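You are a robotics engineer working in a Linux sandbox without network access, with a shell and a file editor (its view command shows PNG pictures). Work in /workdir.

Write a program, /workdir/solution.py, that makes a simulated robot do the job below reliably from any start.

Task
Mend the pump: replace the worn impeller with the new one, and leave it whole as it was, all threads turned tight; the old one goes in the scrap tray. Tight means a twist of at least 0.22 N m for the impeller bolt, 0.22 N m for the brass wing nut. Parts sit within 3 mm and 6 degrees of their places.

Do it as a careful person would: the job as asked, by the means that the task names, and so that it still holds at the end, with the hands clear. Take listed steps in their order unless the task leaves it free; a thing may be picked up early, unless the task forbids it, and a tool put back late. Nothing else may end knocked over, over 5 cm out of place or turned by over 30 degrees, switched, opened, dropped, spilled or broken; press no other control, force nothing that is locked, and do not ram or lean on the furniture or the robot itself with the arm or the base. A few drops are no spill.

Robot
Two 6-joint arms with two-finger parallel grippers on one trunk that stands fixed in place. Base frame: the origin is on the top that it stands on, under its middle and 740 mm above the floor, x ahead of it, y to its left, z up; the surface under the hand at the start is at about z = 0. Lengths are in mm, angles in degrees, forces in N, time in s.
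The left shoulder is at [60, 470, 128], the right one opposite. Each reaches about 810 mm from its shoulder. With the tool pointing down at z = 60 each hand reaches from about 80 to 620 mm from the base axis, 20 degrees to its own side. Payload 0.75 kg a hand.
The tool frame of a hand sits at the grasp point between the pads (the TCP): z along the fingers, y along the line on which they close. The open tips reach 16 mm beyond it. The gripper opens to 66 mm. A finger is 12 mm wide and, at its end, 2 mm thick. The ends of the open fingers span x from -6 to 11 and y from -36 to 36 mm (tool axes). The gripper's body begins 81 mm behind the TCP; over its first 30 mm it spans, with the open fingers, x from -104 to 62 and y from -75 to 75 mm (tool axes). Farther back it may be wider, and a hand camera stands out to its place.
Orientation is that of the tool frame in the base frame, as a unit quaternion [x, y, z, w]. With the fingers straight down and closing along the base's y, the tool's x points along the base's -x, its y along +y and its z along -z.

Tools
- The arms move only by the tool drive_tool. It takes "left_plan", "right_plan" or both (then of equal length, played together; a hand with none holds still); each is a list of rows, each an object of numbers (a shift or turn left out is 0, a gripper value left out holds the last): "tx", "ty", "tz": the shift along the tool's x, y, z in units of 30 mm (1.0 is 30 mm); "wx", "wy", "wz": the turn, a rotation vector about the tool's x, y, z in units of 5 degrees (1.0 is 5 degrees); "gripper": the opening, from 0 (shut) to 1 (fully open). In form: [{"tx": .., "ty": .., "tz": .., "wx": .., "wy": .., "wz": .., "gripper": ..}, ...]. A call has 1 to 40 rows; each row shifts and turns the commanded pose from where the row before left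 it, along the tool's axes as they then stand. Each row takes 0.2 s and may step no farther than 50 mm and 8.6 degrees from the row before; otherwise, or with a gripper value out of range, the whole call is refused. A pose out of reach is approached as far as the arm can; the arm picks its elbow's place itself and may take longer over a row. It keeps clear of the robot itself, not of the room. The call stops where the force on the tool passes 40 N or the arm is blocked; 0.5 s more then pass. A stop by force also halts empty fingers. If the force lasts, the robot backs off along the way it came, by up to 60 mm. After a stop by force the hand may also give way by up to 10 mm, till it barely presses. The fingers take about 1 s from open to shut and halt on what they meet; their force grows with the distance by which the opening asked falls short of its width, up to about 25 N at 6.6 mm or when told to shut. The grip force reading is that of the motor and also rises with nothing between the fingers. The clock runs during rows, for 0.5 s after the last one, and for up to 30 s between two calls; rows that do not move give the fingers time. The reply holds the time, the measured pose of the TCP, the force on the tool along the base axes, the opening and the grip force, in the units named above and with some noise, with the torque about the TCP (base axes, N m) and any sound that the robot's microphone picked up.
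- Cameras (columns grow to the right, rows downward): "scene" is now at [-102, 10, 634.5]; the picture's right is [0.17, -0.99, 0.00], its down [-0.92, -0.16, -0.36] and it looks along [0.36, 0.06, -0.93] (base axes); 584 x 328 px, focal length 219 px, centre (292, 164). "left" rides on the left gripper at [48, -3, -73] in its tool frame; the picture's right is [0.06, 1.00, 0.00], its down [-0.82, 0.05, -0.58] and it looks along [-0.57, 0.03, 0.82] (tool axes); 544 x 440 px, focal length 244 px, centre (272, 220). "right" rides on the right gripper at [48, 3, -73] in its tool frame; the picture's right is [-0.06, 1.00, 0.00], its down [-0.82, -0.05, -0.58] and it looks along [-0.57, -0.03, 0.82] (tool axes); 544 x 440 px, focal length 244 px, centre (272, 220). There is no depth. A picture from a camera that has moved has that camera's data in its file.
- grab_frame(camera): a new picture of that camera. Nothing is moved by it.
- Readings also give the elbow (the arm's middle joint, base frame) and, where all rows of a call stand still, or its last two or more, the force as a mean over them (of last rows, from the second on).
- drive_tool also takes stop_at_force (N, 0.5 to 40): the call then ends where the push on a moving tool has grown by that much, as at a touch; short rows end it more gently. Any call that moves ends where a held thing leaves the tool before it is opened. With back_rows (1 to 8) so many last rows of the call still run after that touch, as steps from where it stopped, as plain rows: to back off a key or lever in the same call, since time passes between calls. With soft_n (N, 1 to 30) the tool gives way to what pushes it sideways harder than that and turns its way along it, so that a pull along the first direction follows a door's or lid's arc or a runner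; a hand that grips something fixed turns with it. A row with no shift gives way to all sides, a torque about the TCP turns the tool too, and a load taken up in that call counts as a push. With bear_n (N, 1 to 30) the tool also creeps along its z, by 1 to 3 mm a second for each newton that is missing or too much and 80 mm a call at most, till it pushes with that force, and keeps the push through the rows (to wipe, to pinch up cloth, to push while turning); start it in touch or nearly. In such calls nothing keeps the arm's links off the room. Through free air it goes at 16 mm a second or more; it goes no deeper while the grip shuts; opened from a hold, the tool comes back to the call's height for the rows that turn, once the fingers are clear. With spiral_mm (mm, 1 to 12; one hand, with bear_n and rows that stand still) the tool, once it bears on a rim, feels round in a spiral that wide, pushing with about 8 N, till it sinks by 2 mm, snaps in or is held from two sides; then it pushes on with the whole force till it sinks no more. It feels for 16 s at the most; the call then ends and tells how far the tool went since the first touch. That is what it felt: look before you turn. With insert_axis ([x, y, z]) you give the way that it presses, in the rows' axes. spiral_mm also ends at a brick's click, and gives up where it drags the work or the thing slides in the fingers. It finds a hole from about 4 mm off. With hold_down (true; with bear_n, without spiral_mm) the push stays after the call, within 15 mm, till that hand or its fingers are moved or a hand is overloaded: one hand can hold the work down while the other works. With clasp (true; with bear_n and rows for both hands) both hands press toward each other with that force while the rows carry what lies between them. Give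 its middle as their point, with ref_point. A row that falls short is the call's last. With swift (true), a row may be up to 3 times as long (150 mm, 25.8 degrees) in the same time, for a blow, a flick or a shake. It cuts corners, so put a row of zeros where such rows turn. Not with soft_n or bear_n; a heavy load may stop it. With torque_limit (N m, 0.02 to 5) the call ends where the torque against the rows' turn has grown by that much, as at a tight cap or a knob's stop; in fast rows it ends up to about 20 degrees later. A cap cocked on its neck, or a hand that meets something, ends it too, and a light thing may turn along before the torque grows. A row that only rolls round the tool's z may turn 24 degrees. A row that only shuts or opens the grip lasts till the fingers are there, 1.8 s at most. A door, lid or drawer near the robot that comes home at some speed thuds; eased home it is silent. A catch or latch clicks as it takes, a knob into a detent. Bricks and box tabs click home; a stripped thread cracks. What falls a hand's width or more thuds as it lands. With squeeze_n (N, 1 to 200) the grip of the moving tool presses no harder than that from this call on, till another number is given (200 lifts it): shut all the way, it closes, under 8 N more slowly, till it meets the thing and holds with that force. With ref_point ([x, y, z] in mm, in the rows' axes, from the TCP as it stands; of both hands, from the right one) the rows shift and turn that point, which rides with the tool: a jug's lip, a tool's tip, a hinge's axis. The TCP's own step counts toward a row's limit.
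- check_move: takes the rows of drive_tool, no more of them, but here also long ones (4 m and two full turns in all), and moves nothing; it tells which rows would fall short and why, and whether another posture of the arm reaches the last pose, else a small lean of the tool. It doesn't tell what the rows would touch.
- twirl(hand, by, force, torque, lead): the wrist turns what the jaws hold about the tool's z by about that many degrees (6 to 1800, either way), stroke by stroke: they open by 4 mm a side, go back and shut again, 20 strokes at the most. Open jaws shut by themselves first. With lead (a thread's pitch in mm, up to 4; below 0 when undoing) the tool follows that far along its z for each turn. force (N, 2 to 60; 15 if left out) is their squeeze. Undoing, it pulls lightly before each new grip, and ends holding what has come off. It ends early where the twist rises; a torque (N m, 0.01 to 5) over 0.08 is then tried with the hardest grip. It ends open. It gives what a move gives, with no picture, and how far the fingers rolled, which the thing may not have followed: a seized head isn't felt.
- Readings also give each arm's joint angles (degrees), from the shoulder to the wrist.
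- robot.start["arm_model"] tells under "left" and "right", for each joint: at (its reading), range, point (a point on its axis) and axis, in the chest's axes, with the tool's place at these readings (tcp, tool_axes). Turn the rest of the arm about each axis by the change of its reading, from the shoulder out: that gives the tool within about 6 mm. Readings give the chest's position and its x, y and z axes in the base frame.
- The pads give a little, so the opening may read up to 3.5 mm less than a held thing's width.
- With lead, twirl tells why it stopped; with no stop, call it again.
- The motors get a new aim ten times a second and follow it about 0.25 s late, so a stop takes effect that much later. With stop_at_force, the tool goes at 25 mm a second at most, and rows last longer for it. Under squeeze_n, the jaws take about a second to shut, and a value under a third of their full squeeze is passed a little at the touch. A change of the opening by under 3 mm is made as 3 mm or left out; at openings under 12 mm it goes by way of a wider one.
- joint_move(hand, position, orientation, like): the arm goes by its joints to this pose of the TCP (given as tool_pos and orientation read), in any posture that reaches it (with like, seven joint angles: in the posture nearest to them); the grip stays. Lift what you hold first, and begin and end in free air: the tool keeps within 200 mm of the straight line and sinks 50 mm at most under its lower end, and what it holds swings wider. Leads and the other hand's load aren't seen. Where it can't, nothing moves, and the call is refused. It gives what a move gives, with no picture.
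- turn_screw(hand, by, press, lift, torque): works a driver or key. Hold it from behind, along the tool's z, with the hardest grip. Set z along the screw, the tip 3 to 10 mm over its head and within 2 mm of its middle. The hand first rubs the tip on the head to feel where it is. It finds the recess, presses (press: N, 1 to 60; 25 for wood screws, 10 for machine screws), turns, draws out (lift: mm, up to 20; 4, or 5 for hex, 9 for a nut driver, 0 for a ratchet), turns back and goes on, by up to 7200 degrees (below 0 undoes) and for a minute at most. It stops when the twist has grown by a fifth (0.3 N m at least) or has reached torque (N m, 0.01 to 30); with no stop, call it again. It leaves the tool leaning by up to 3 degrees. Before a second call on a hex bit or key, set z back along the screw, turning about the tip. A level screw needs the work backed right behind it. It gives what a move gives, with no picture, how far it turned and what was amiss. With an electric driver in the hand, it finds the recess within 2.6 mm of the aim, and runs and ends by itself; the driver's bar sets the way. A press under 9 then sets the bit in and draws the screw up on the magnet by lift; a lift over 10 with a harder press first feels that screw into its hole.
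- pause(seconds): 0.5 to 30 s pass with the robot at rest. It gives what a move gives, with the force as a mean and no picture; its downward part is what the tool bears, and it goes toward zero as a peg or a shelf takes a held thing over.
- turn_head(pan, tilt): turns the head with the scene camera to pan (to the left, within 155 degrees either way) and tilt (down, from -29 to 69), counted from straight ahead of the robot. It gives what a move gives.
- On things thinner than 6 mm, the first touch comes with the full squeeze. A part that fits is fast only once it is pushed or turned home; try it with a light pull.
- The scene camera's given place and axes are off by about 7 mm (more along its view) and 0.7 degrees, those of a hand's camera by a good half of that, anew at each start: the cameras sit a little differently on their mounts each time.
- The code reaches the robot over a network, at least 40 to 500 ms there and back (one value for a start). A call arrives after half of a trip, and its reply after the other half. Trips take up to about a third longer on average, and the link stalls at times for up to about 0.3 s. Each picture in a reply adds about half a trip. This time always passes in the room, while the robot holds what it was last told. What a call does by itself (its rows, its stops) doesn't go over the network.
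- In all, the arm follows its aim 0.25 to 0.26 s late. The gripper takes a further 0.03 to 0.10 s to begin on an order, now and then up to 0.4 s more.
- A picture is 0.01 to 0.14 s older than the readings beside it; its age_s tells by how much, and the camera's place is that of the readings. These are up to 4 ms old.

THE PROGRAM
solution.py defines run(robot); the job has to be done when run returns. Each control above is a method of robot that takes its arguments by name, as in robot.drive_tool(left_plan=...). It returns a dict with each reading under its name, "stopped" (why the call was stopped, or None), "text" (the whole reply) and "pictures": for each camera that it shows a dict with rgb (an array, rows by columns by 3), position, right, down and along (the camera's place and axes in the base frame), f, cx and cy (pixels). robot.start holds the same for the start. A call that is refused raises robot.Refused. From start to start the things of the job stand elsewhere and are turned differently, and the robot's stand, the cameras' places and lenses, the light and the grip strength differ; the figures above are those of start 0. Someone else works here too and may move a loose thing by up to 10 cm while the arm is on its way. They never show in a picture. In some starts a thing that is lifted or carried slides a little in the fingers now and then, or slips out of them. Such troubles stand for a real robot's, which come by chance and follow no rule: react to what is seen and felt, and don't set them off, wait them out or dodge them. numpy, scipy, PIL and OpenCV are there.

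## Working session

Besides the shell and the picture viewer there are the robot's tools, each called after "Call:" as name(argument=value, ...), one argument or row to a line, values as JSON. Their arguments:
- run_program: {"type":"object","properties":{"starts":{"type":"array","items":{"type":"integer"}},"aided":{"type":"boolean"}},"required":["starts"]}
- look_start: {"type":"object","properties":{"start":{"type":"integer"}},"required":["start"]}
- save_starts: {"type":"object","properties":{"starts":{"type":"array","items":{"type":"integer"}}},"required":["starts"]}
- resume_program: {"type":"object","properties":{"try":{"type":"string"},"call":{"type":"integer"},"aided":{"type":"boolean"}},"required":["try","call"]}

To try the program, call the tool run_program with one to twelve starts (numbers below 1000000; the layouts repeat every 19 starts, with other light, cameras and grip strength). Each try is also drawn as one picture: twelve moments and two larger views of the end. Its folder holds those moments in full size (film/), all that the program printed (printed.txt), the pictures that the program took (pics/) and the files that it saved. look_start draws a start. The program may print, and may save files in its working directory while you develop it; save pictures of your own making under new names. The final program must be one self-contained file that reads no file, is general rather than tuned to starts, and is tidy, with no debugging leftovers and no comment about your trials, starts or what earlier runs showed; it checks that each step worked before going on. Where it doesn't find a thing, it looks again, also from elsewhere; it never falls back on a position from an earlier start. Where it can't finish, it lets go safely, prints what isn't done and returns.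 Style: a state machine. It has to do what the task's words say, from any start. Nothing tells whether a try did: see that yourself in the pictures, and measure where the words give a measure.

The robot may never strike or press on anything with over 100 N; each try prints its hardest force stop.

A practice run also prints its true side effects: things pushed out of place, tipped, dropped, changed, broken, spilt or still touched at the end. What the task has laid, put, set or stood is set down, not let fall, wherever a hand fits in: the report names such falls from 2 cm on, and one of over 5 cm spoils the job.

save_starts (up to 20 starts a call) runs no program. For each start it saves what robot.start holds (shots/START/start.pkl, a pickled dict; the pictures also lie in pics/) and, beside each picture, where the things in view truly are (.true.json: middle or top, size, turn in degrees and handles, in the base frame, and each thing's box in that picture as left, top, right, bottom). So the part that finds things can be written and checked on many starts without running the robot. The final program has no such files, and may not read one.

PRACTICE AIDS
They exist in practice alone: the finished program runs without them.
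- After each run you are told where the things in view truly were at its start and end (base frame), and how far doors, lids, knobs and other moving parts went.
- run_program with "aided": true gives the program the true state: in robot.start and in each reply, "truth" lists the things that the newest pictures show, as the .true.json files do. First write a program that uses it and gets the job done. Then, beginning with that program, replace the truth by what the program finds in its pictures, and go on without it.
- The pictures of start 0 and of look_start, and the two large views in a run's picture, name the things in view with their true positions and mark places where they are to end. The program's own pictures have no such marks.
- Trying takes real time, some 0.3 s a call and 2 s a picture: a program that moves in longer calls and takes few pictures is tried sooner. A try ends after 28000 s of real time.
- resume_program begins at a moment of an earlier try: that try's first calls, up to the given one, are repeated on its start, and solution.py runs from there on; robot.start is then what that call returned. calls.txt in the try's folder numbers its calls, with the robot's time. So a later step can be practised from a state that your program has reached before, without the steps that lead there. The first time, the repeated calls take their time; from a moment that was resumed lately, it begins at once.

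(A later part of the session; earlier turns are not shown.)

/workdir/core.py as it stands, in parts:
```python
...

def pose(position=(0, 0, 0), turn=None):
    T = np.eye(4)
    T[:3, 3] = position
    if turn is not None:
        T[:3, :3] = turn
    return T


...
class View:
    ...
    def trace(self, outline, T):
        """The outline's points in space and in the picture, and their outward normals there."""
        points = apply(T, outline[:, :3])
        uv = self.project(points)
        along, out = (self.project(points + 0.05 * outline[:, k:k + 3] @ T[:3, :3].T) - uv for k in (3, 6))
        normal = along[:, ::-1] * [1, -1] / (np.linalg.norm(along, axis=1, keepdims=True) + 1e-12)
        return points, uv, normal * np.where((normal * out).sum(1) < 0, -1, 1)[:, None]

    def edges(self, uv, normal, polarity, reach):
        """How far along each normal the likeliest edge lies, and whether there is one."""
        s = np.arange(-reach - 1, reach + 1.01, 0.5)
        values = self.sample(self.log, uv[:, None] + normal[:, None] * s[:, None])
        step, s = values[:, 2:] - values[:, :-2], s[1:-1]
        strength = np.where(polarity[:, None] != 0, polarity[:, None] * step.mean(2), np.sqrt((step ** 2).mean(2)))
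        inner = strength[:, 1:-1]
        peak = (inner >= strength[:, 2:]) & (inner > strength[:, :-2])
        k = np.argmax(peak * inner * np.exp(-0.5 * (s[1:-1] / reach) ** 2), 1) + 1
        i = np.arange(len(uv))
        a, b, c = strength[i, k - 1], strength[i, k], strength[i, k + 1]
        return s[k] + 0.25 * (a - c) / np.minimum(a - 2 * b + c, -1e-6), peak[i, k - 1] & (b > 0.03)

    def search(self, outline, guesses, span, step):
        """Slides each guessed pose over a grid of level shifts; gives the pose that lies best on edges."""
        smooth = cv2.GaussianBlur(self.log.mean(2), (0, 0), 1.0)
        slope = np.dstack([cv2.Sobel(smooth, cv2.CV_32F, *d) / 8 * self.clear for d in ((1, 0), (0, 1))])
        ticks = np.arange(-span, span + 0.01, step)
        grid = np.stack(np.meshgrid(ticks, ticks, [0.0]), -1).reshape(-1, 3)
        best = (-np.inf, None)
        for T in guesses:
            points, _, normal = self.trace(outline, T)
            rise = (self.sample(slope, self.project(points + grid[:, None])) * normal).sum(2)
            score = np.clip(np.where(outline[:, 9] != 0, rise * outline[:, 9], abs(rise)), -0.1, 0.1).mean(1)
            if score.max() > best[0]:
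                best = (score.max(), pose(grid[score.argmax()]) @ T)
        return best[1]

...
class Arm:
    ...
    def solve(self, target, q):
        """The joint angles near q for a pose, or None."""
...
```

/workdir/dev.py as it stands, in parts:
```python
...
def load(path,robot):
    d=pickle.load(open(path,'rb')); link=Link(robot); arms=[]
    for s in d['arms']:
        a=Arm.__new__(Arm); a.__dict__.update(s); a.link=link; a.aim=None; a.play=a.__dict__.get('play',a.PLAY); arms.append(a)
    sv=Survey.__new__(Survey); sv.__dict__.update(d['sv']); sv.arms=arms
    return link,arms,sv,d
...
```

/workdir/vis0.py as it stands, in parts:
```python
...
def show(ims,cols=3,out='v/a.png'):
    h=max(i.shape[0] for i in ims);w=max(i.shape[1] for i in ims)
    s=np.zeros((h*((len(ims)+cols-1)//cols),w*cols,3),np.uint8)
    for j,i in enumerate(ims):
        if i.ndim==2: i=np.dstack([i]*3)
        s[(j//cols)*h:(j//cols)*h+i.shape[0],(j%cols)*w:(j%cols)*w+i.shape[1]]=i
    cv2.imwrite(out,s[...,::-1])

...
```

View /workdir/v/a.png

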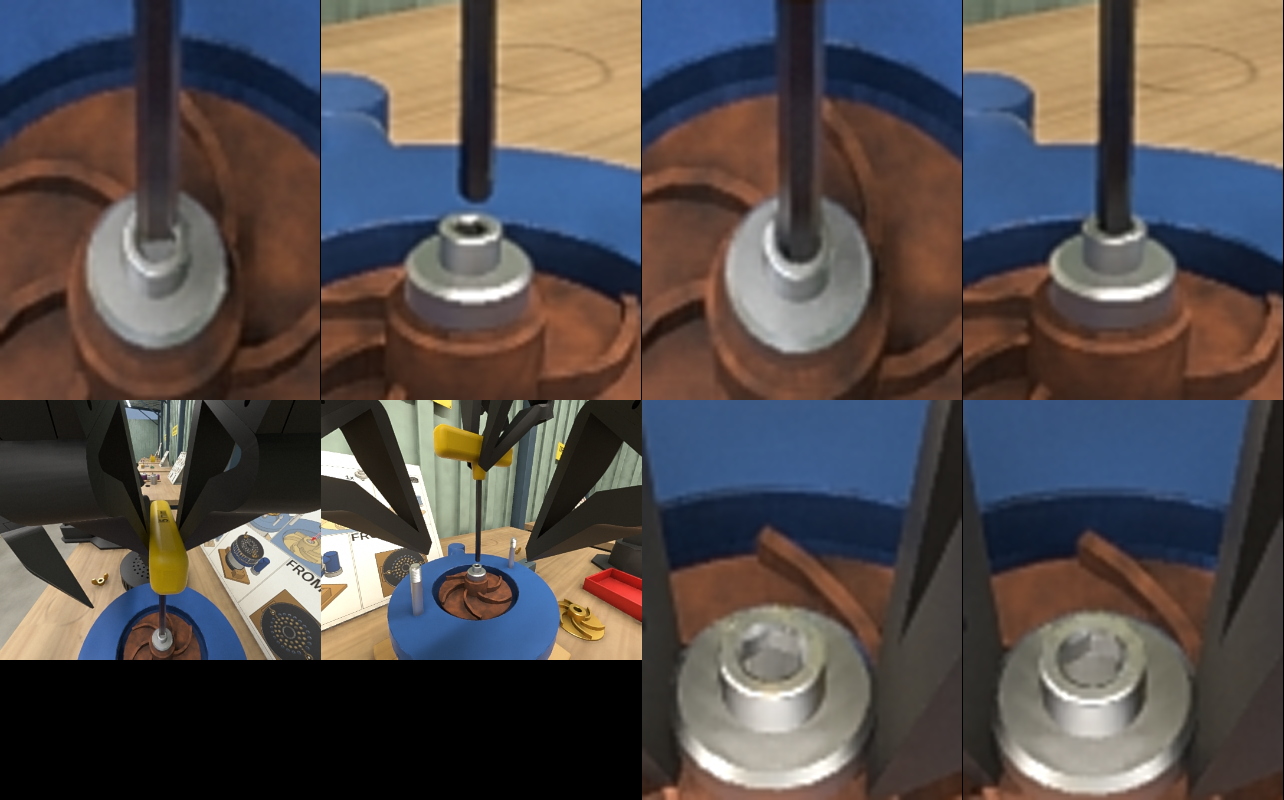

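```bash
cd /workdir; cp core.py core_old.py; mkdir -p src; cat > src/a_geometry.py <<'E'
"""Mends the pump: opens it, swaps the worn impeller for the new one and closes it again.

Lengths are in mm, angles in degrees, forces in N and torques in N m, all in the base frame unless said otherwise.
"""
import cv2
import numpy as np
from scipy.optimize import least_squares
from scipy.spatial.transform import Rotation

UP = np.array([0.0, 0.0, 1.0])
DOWN = np.diag([-1.0, 1.0, -1.0])


class Trouble(Exception):
    """A step did not work out."""


def note(*a): pass  # DEV


def require(condition, complaint):
    if not condition:
        raise Trouble(complaint)


# ---------------------------------------------------------------- geometry


def rot(vector):
    return Rotation.from_rotvec(vector, degrees=True).as_matrix()


def rotvec(matrix):
    return Rotation.from_matrix(matrix).as_rotvec(degrees=True)


def pose(position=(0, 0, 0), turn=None):
    T = np.eye(4)
    T[:3, 3] = position
    if turn is not None:
        T[:3, :3] = turn
    return T


def shift(x=0.0, y=0.0, z=0.0):
    return pose((x, y, z))


def spin(angle):
    return pose(turn=rot(UP * angle))


def inverse(T):
    return pose(-T[:3, :3].T @ T[:3, 3], T[:3, :3].T)


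def apply(T, points):
    return np.asarray(points, float) @ T[:3, :3].T + T[:3, 3]


def gap(A, B):
    """Shift and rotation vector, in the outer axes, that take pose A to pose B."""
    return np.r_[B[:3, 3] - A[:3, 3], rotvec(B[:3, :3] @ A[:3, :3].T)]


def nudge(T, step):
    return pose(T[:3, 3] + step[:3], rot(step[3:]) @ T[:3, :3])


def wrap(angle, period=360.0):
    return (angle + period / 2) % period - period / 2


def bearing(vector):
    return np.degrees(np.arctan2(vector[1], vector[0]))


def heading(angle):
    return rot(UP * angle)[:, 0]


def apart(a, b):
    """The level distance between places."""
    return np.linalg.norm(np.asarray(a)[..., :2] - np.asarray(b)[..., :2], axis=-1)


def tilt(T):
    return np.degrees(np.arccos(np.clip(T[2, 2], -1, 1)))


def upright(position, yaw):
    return pose(position) @ spin(yaw)


def levelled(T):
    return upright(T[:3, 3], bearing(T[:3, 0]))


def at_height(T, z):
    return shift(z=z - T[2, 3]) @ T


def hand(position, yaw, lean=0.0):
    """The hand pointing down and, by the lean, forward in the direction yaw."""
    return pose(position, rot(UP * yaw) @ DOWN @ rot([0, -lean, 0]))


def as_rows(step):
    """A step in the tool's axes, as rows for drive_tool that are short enough."""
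    turn = rotvec(step[:3, :3])
    count = int(max(np.linalg.norm(step[:3, 3]) / 48, np.linalg.norm(turn) / 8.4)) + 1
    parts = [rot(-turn * k / count) @ step[:3, 3] / count for k in range(count)]
    names = ("tx", "ty", "tz", "wx", "wy", "wz")
    return [dict(zip(names, map(float, np.r_[part / 30, turn / count / 5]))) for part in parts]


# ---------------------------------------------------------------- shapes
# An outline is an array of edge points: place, tangent, outward direction and polarity
# (+1: brighter outside, -1: darker outside, 0: either). A solid is a list of convex point clouds.


def circle(radius, z, count, centre=(0, 0), polarity=0):
    a = (np.arange(count) + 0.5) * 2 * np.pi / count
    out = np.stack([np.cos(a), np.sin(a), np.zeros(count)], 1)
    return np.hstack([out * radius + [*centre, z], np.cross(UP, out), out, np.full((count, 1), polarity)])


def segment(a, b, count, out, polarity=0):
    a, b = np.array(a, float), np.array(b, float)
    t = (np.arange(count)[:, None] + 0.5) / count
    rest = np.r_[(b - a) / np.linalg.norm(b - a), out, polarity]
    return np.hstack([a + t * (b - a), np.tile(rest, (count, 1))])


def cylinder(radius, bottom, top, chamfer=0.0):
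    rings = ((radius - chamfer, bottom), (radius, bottom + chamfer), (radius, top - chamfer), (radius - chamfer, top))
    return np.vstack([circle(r, z, 24)[:, :3] for r, z in rings])


def rounded_box(size, radius, z):
    ball = np.vstack([circle(np.cos(a), np.sin(a), 16)[:, :3] for a in np.radians([-80, -55, -30, -8, 8, 30, 55, 80])])
    return np.sign(ball) * (np.array(size) / 2 - radius) + radius * ball + UP * z


def strainer_outline():
    parts = [circle(82, 0, 120, polarity=1)]
    for radius, count in ((26.42, 12), (37.58, 18), (48.8, 22)):
        for a in np.arange(count) * 360 / count:
            if count != 22 or a % 180 > 1:
                parts.append(circle(2.75, 0, 8, radius * heading(a)[:2], 1))
    return np.vstack(parts)


def finger_outline(opening):
    parts, y = [], opening / 2
    for s in (1, -1):
        parts += [segment((1, s * (y + 0.15), 15.3), (7.8, s * (y + 0.2), 15.5), 14, (0, -s, 1), 1),
                  segment((-1.2, s * (y + 0.25), 13.4), (-10.78, s * (y + 2.81), -14), 24, (-1, -s, 0), 1),
                  segment((9.7, s * (y + 2.08), 13.55), (13.34, s * (y + 9.65), -4), 24, (1, 0, 0), 1)]
    return np.vstack(parts)


def finger_solid(opening):
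    finger = np.array([(-25, 6, -55), (-1.2, 0, 13.4), (1, 0, 15.6), (8, 0, 15.6), (9.9, 2, 13.6),
                       (13.5, 9.7, -4), (21, 25, -38), (-25, 70, -55)]) + [0, opening / 2, 0]
    return [finger, finger * [1, -1, 1]]


# Origins: the strainer's top face, the housing's top face, the impeller's and the nut's underside,
# the bolt's top and the key's tip. The studs, the wings and the key's handle lie along x.
STRAINER = strainer_outline()
HOUSING = np.vstack([circle(84, 0, 120), circle(46.4, 0, 80)])
IMPELLER = np.vstack([circle(40, 3, 80), circle(13, 19.5, 40), circle(6.2, 20, 20, polarity=1)])
COLLAR = circle(9.8, -6.7, 60)
KEY_HOLE = circle(4.4, 0, 30, polarity=1)
KEY_SHAFT = np.vstack([segment((0, s * 2.7, 50), (0, s * 2.7, 2), 30, (0, s, 0)) for s in (1, -1)]
                      + [circle(2.4, 0.2, 40)[np.r_[:6, 34:40]]])
KEY_HANDLE = [rounded_box((78, 15, 20), 4.7, 106.5), cylinder(4.5, 87, 98)]
WING = np.array([(x, y, z) for x, z in ((6, 2), (6, 12), (13, 24), (17, 24), (19.5, 20), (19.5, 15)) for y in (-2, 2)])
NUT = [cylinder(8, 0, 12, 0.8), WING, WING * [-1, 1, 1]]

STRAINER_TOP = 142.0    # heights above the bench
HOUSING_TOP = 108.0
IMPELLER_SEAT = 98.0
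BOLT_TOP = 131.0
BLOCK_TOP = 40.0
KEY_TIP = 4.0
TRAY_FLOOR = 4.0
STUD = 62.0             # from the pump's axis
E
cat > src/b_view.py <<'E'


# ---------------------------------------------------------------- pictures


def camera_pose(picture):
    u, _, vt = np.linalg.svd(np.array([picture["right"], picture["down"], picture["along"]], float).T)
    return pose(picture["position"], u @ vt)


def level_grid(x_range, y_range, z, cell):
    x, y = np.meshgrid(np.arange(*x_range, cell), np.arange(*y_range, cell), indexing="ij")
    return np.dstack([x, y, np.full(x.shape, float(z))])


class View:
    """A picture with its camera's pose. Colours are judged against that of the wooden bench."""

    def __init__(self, picture, camera, wood=None):
        self.rgb = picture["rgb"]  # DEV
        self.camera = camera
        self.focal = picture["f"]
        self.centre = np.array([picture["cx"], picture["cy"]])
        self.log = cv2.GaussianBlur(np.log(picture["rgb"].astype(np.float32) + 12), (0, 0), 0.7)
        self.clear = np.pad(np.ones(np.array(self.log.shape[:2]) - 6, np.float32), 3)
        tint = np.dstack([self.log.mean(2), self.log[..., 0] - self.log[..., 1], self.log[..., 1] - self.log[..., 2]])
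        if wood is None:
            bench = self.sample(tint, self.project(level_grid((0, 400), (-350, 350), 0, 8))).reshape(-1, 3)
            wood = np.median(bench[bench[:, 2] >= np.median(bench[:, 2]) - 0.1], 0)
        self.wood = wood
        self.light, self.red, self.yellow = np.moveaxis(tint - wood, 2, 0)

    def colour(self, name):
        """How far each pixel has the named colour, from 0 to 1."""
        margin = {"brass": lambda: np.minimum(self.yellow - 0.22, 0.35 - self.red),
                  "yellow": lambda: self.yellow - 0.7,
                  "red": lambda: np.minimum(self.red - 0.6, 0.1 - self.yellow),
                  "grey": lambda: np.minimum(-0.3 - self.light, 0.16 - np.hypot(self.red + 0.17, self.yellow + 0.27)),
                  "paper": lambda: np.minimum(self.light - 0.05, -0.08 - self.red),
                  "wood": lambda: 0.14 - np.hypot(1.4 * self.red, self.yellow)}[name]()
        return np.clip(0.5 + margin / 0.15, 0, 1).astype(np.float32)

    def project(self, points):
        p = apply(inverse(self.camera), points)
        return self.centre + self.focal * p[..., :2] / np.maximum(p[..., 2:], 1)

    @staticmethod
    def sample(image, pixels):
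        uv = (pixels.reshape(-1, pixels.shape[-2], 2) - 0.5).astype(np.float32)
        values = cv2.remap(image, uv, None, cv2.INTER_LINEAR, borderMode=cv2.BORDER_REPLICATE)
        return values.reshape(pixels.shape[:-1] + image.shape[2:])

    def chart(self, colour, grid):
        """A colour's mask laid out on a level grid."""
        return self.sample(self.colour(colour) * self.clear, self.project(grid))

    def locate(self, colour, centre, span, radius, cell=2.0):
        """The fullest round patch of a colour at the height of centre: its middle, filled share and long axis."""
        size = span + radius
        grid = level_grid(centre[0] + np.array([-size, size]), centre[1] + np.array([-size, size]), centre[2], cell)
        mask = self.chart(colour, grid)
        ticks = np.arange(-1.5 * radius // cell, 1.5 * radius // cell + 2) * cell
        distance = np.hypot(*np.meshgrid(ticks, ticks)) / radius
        disc = (distance < 1) / np.sum(distance < 1)
        score = cv2.filter2D(mask, -1, disc - 0.5 * disc.max() * ((distance > 1.2) & (distance < 1.5)),
                             borderType=cv2.BORDER_CONSTANT)
        middle = grid.reshape(-1, 3)[np.argmax(score - (apart(grid, centre) > span))]
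        for _ in range(3):
            weight = (mask * (apart(grid, middle) < 1.1 * radius)).ravel() + 1e-9
            middle = np.average(grid.reshape(-1, 3), 0, weight)
        axis = np.linalg.eigh(np.cov(grid.reshape(-1, 3).T, aweights=weight))[1][:, -1]
        return upright(middle, bearing(axis)), weight.sum() * cell ** 2 / (np.pi * radius ** 2)

    def paint(self, solid, T, corner, size, fine=4):
        """A solid's silhouette in a window of the picture."""
        canvas = np.zeros((size[1] * fine, size[0] * fine), np.uint8)
        for piece in solid:
            uv = np.clip(((self.project(apply(T, piece)) - corner) * fine - 0.5) * 16, -1e6, 1e6)
            cv2.fillConvexPoly(canvas, cv2.convexHull(uv.round().astype(np.int32)), 255, cv2.LINE_8, 4)
        return cv2.resize(canvas, tuple(map(int, size)), interpolation=cv2.INTER_AREA).astype(np.float32) / 255

    def hide(self, solid, T):
        covered = self.paint(solid, T, np.zeros(2), self.clear.shape[::-1], 1)
        self.clear = self.clear * (1 - cv2.dilate(covered, np.ones((3, 3))))

    def match(self, solid, colour, guesses, slack):
        """Fits a solid's silhouette to a colour, from the best of the guesses. Gives its pose and the overlap."""
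        uv = self.project(np.vstack([apply(T, np.vstack(solid)) for T in guesses]))
        limit = np.array(self.clear.shape[::-1])
        corner = np.clip(uv.min(0) - 14, 0, limit - 8).astype(int)
        size = np.clip(uv.max(0) + 14, corner + 8, limit).astype(int) - corner
        window = np.s_[corner[1]:corner[1] + size[1], corner[0]:corner[0] + size[0]]
        mask, clear = self.colour(colour)[window], self.clear[window]
        rims = cv2.findContours((mask > 0.5).astype(np.uint8), cv2.RETR_EXTERNAL, cv2.CHAIN_APPROX_SIMPLE)[0]
        mask = np.maximum(mask, cv2.erode(cv2.drawContours(np.zeros(mask.shape, np.uint8), rims, -1, 1, -1), None))

        def misfit(T, blur, fine=4):
            return cv2.GaussianBlur((self.paint(solid, T, corner, size, fine) - mask) * clear, (0, 0), blur).ravel()

        T = prior = min(guesses, key=lambda guess: np.sum(misfit(guess, 2, 1) ** 2))
        stiffness = np.diag(0.5 / np.asarray(slack, float) ** 2)
        for blur in (4, 4, 3, 2, 2, 1.2, 1.2, 1.2):
            J = np.array([(misfit(nudge(T, e), blur) - misfit(nudge(T, -e), blur)) / (2 * e.sum())
                          for e in np.diag([0.3, 0.3, 0.3, 1, 1, 1])])
            T = nudge(T, np.linalg.solve(J @ J.T + stiffness, stiffness @ gap(T, prior) - J @ misfit(T, blur)))
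        drawn = self.paint(solid, T, corner, size)
        nearby = clear * cv2.dilate(drawn, np.ones((13, 13)))
        self.matched = (solid, T)  # DEV
        return T, np.sum(np.minimum(drawn, mask) * clear) / max(np.sum(np.maximum(drawn, mask) * nearby), 30)

    def trace(self, outline, T):
        """The outline's points in space and in the picture, and their outward normals there."""
        points = apply(T, outline[:, :3])
        uv = self.project(points)
        along, out = (self.project(points + 0.05 * outline[:, k:k + 3] @ T[:3, :3].T) - uv for k in (3, 6))
        normal = along[:, ::-1] * [1, -1] / (np.linalg.norm(along, axis=1, keepdims=True) + 1e-12)
        return points, uv, normal * np.where((normal * out).sum(1) < 0, -1, 1)[:, None]

    def facing(self, outline, T):
        """The outline of a round thing, turned about its axis so that its x points at the camera."""
        turn = rot(UP * bearing(apply(inverse(T), self.camera[:3, 3])))
        return np.hstack([(outline[:, :9].reshape(-1, 3) @ turn.T).reshape(-1, 9), outline[:, 9:]])

    def edges(self, uv, normal, polarity, reach):
        """How far along each normal the likeliest edge lies, and whether there is one."""
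        s = np.arange(-reach - 1, reach + 1.01, 0.5)
        values = self.sample(self.log, uv[:, None] + normal[:, None] * s[:, None])
        step, s = values[:, 2:] - values[:, :-2], s[1:-1]
        strength = np.where(polarity[:, None] != 0, polarity[:, None] * step.mean(2), np.sqrt((step ** 2).mean(2)))
        inner = strength[:, 1:-1]
        peak = (inner >= strength[:, 2:]) & (inner > strength[:, :-2])
        k = np.argmax(peak * inner * np.exp(-0.5 * (s[1:-1] / reach) ** 2), 1) + 1
        i = np.arange(len(uv))
        a, b, c = strength[i, k - 1], strength[i, k], strength[i, k + 1]
        return s[k] + 0.25 * (a - c) / np.minimum(a - 2 * b + c, -1e-6), peak[i, k - 1] & (b > 0.03)

    def search(self, outline, guesses, span, step):
        """Slides each guessed pose over a grid of level shifts; gives the pose that lies best on edges."""
        smooth = cv2.GaussianBlur(self.log, (0, 0), 1.0)
        slopes = [cv2.Sobel(smooth, cv2.CV_32F, *d) / 8 * self.clear[..., None] for d in ((1, 0), (0, 1))]
        grid = level_grid((-span, span + 0.01), (-span, span + 0.01), 0, step).reshape(-1, 3)
        best = (-np.inf, None)
        for T in guesses:
            points, _, normal = self.trace(outline, T)
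            uv = self.project(points + grid[:, None])
            rise = sum(self.sample(slope, uv) * normal[:, k:k + 1] for k, slope in enumerate(slopes))
            rise = np.where(outline[:, 9] != 0, rise.mean(2) * outline[:, 9], np.sqrt((rise ** 2).mean(2)))
            score = np.clip(rise, -0.1, 0.1).mean(1)
            if score.max() > best[0]:
                best = (score.max(), pose(grid[score.argmax()]) @ T)
        return best[1]

    def measure(self, outline, T, reach):
        """For each point of an outline: its shift per unit of motion, its way to an edge, and if it is found and seen."""
        points, uv, normal = self.trace(outline, T)
        offset, found = self.edges(uv, normal, outline[:, 9], reach)
        motions = [np.tile(e, (len(uv), 1)) for e in np.eye(3)]
        motions += [np.radians(np.cross(e, points - T[:3, 3])) for e in np.eye(3)]
        J = np.array([((self.project(points + 0.01 * m) - uv) * normal).sum(1) * 100 for m in motions]).T
        return J, offset, found, self.sample(self.clear, uv) > 0.99


def fit(sights, T, slack, reaches=(4, 3, 2, 2, 1.5, 1.5)):
    """Draws a thing's outline onto the edges in each (view, outline). Gives its pose and the share that matches."""
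    prior, stiffness = T, np.diag(0.5 / np.asarray(slack, float) ** 2)
    for reach in reaches:
        J, offset, found, seen = map(np.concatenate, zip(*[view.measure(edge, T, reach) for view, edge in sights]))
        step = np.zeros(6)
        for _ in range(6):
            weight = found * seen / (1 + ((offset - J @ step) * 4 / reach) ** 2) ** 2
            step = np.linalg.solve(J.T @ (J * weight[:, None]) + stiffness,
                                   J.T @ (weight * offset) + stiffness @ gap(T, prior))
        T = nudge(T, step)
    matched = found & seen & (abs(offset - J @ step) < 0.7)
    k = 0  # DEV
    for view, edge in sights: view.__dict__.setdefault('fits', []).append((edge, T, matched[k:k + len(edge)])); k += len(edge)  # DEV
    return T, matched.sum() / max(seen.sum(), 0.25 * len(seen))
E
cat src/a_geometry.py src/b_view.py > vis.py
export OMP_NUM_THREADS=1; cat > t34.py <<'E'
import pickle,json,time
from vis import *
from vis0 import show
np.set_printoptions(precision=1,suppress=True,linewidth=200)
ims=[]
for s in range(19):
    st=pickle.load(open(f'shots/{s}/start.pkl','rb')); pic=st['pictures']['scene']; v=View(pic,camera_pose(pic)); t0=time.time()
    tr={t['name']:np.array(t.get('centre',t.get('top'))) for t in json.load(open(f'shots/{s}/pics/000_scene.true.json'))['things']}
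    out=[]
    for n,c,z,r in (('pump strainer','grey',135,82),('yellow hex key','yellow',112,40),('new impeller','brass',6,40),('scrap tray','red',15,66)):
        T,f=v.locate(c,np.array([150,0,z]),330,r,3); out+=[(T[:3,3]-tr[n])[:2],round(f,2)]
        if c=='yellow': out+=[round(wrap(bearing(T[:3,0]),180))]
    print(s,*out,round(time.time()-t0,2))
    if s in (0,2,8,13,15,17):
        g=level_grid((-100,520),(-560,560),0,3); ims.append((np.dstack([v.chart('paper',g),v.chart('wood',g)*.6,v.chart('brass',g)])[::-1,::-1]*255).astype(np.uint8))
show(ims,3)
E
python3 t34.py
```

```text
0 [-2.5  8.7] 0.98 [-1.9  8.9] 0.22 -2 [-2.  10.3] 0.96 [2.9 8.7] 1.08 0.14
1 [-17.3  -6. ] 0.96 [-16.   -4.9] 0.24 -1 [-15.7  -5. ] 0.97 [-11.8  -7. ] 1.09 0.13
2 [-3.7 -5. ] 0.98 [-2.4 -3.1] 0.24 -2 [-0.9 -3.4] 0.99 [ 5.3 -5.5] 1.1 0.13
3 [-16.3   2.3] 0.91 [-16.7  11.1] 0.18 -1 [-10.4   8.9] 0.91 [-4.5  9.2] 1.05 0.14
4 [-2.9 -7.8] 1.01 [ 0.6 -9.8] 0.28 -2 [ -0.7 -11. ] 1.02 [  5.9 -14.2] 1.14 0.14
5 [ -1.4 -14.9] 0.95 [ -0.5 -14.4] 0.21 -4 [  0.5 -14.7] 0.97 [  4.3 -16.7] 1.11 0.14
6 [-1.9  6.2] 0.98 [-4.3  7.3] 0.22 -2 [-1.1  9.2] 0.92 [3.5 6.8] 1.08 0.13
7 [-0.6 -1.2] 1.02 [-0.7 -5.9] 0.27 -3 [-2.  -1.7] 1.02 [-0.3 -5.6] 1.12 0.15
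8 [2.6 5.3] 1.0 [4.2 3.7] 0.18 -2 [4.2 4.8] 1.0 [8.8 1.7] 1.11 0.14
9 [-0.1  2.8] 0.96 [0.6 6.8] 0.23 -1 [2.9 6.1] 0.94 [10.7  5.1] 1.09 0.15
10 [-15.5  -7.9] 0.97 [-15.8  -6.4] 0.26 -3 [-13.7  -6.1] 0.96 [ -8.2 -10.7] 1.09 0.13
11 [-0.8 -1.1] 0.98 [1.3 1.9] 0.14 -4 [2.2 1.7] 0.95 [ 6.6 -0.5] 1.08 0.12
12 [4.5 7.7] 1.01 [-0.   6.4] 0.25 -3 [ 2.1 10.9] 0.98 [4.5 6.7] 1.09 0.15
13 [-4.1  5.2] 0.98 [-1.6  7.8] 0.23 -2 [0.6 6.5] 0.96 [8.5 3.2] 1.08 0.15
14 [-0.8 -5.5] 0.95 [-0.3 -0.8] 0.2 -2 [ 3.2 -2.3] 0.96 [ 9.1 -4.9] 1.1 0.14
15 [-0.1  1.9] 1.04 [ 4.2 -3.7] 0.28 -3 [-0.  -0.7] 1.0 [ 4.3 -6.5] 1.12 0.14
16 [-8.9 -0.8] 0.94 [-12.3   4.6] 0.23 -3 [-4.5  3.4] 0.9 [-2.   4.4] 1.07 0.14
17 [-3.  -2.6] 0.98 [-1.4 -3.3] 0.25 -2 [-2.1 -2.3] 0.96 [  4.9 -11.5] 1.08 0.17
18 [-0.6 12.6] 0.98 [-4.9 17. ] 0.19 -3 [ 0.7 18.5] 0.94 [ 3. 18.] 1.06 0.14
```

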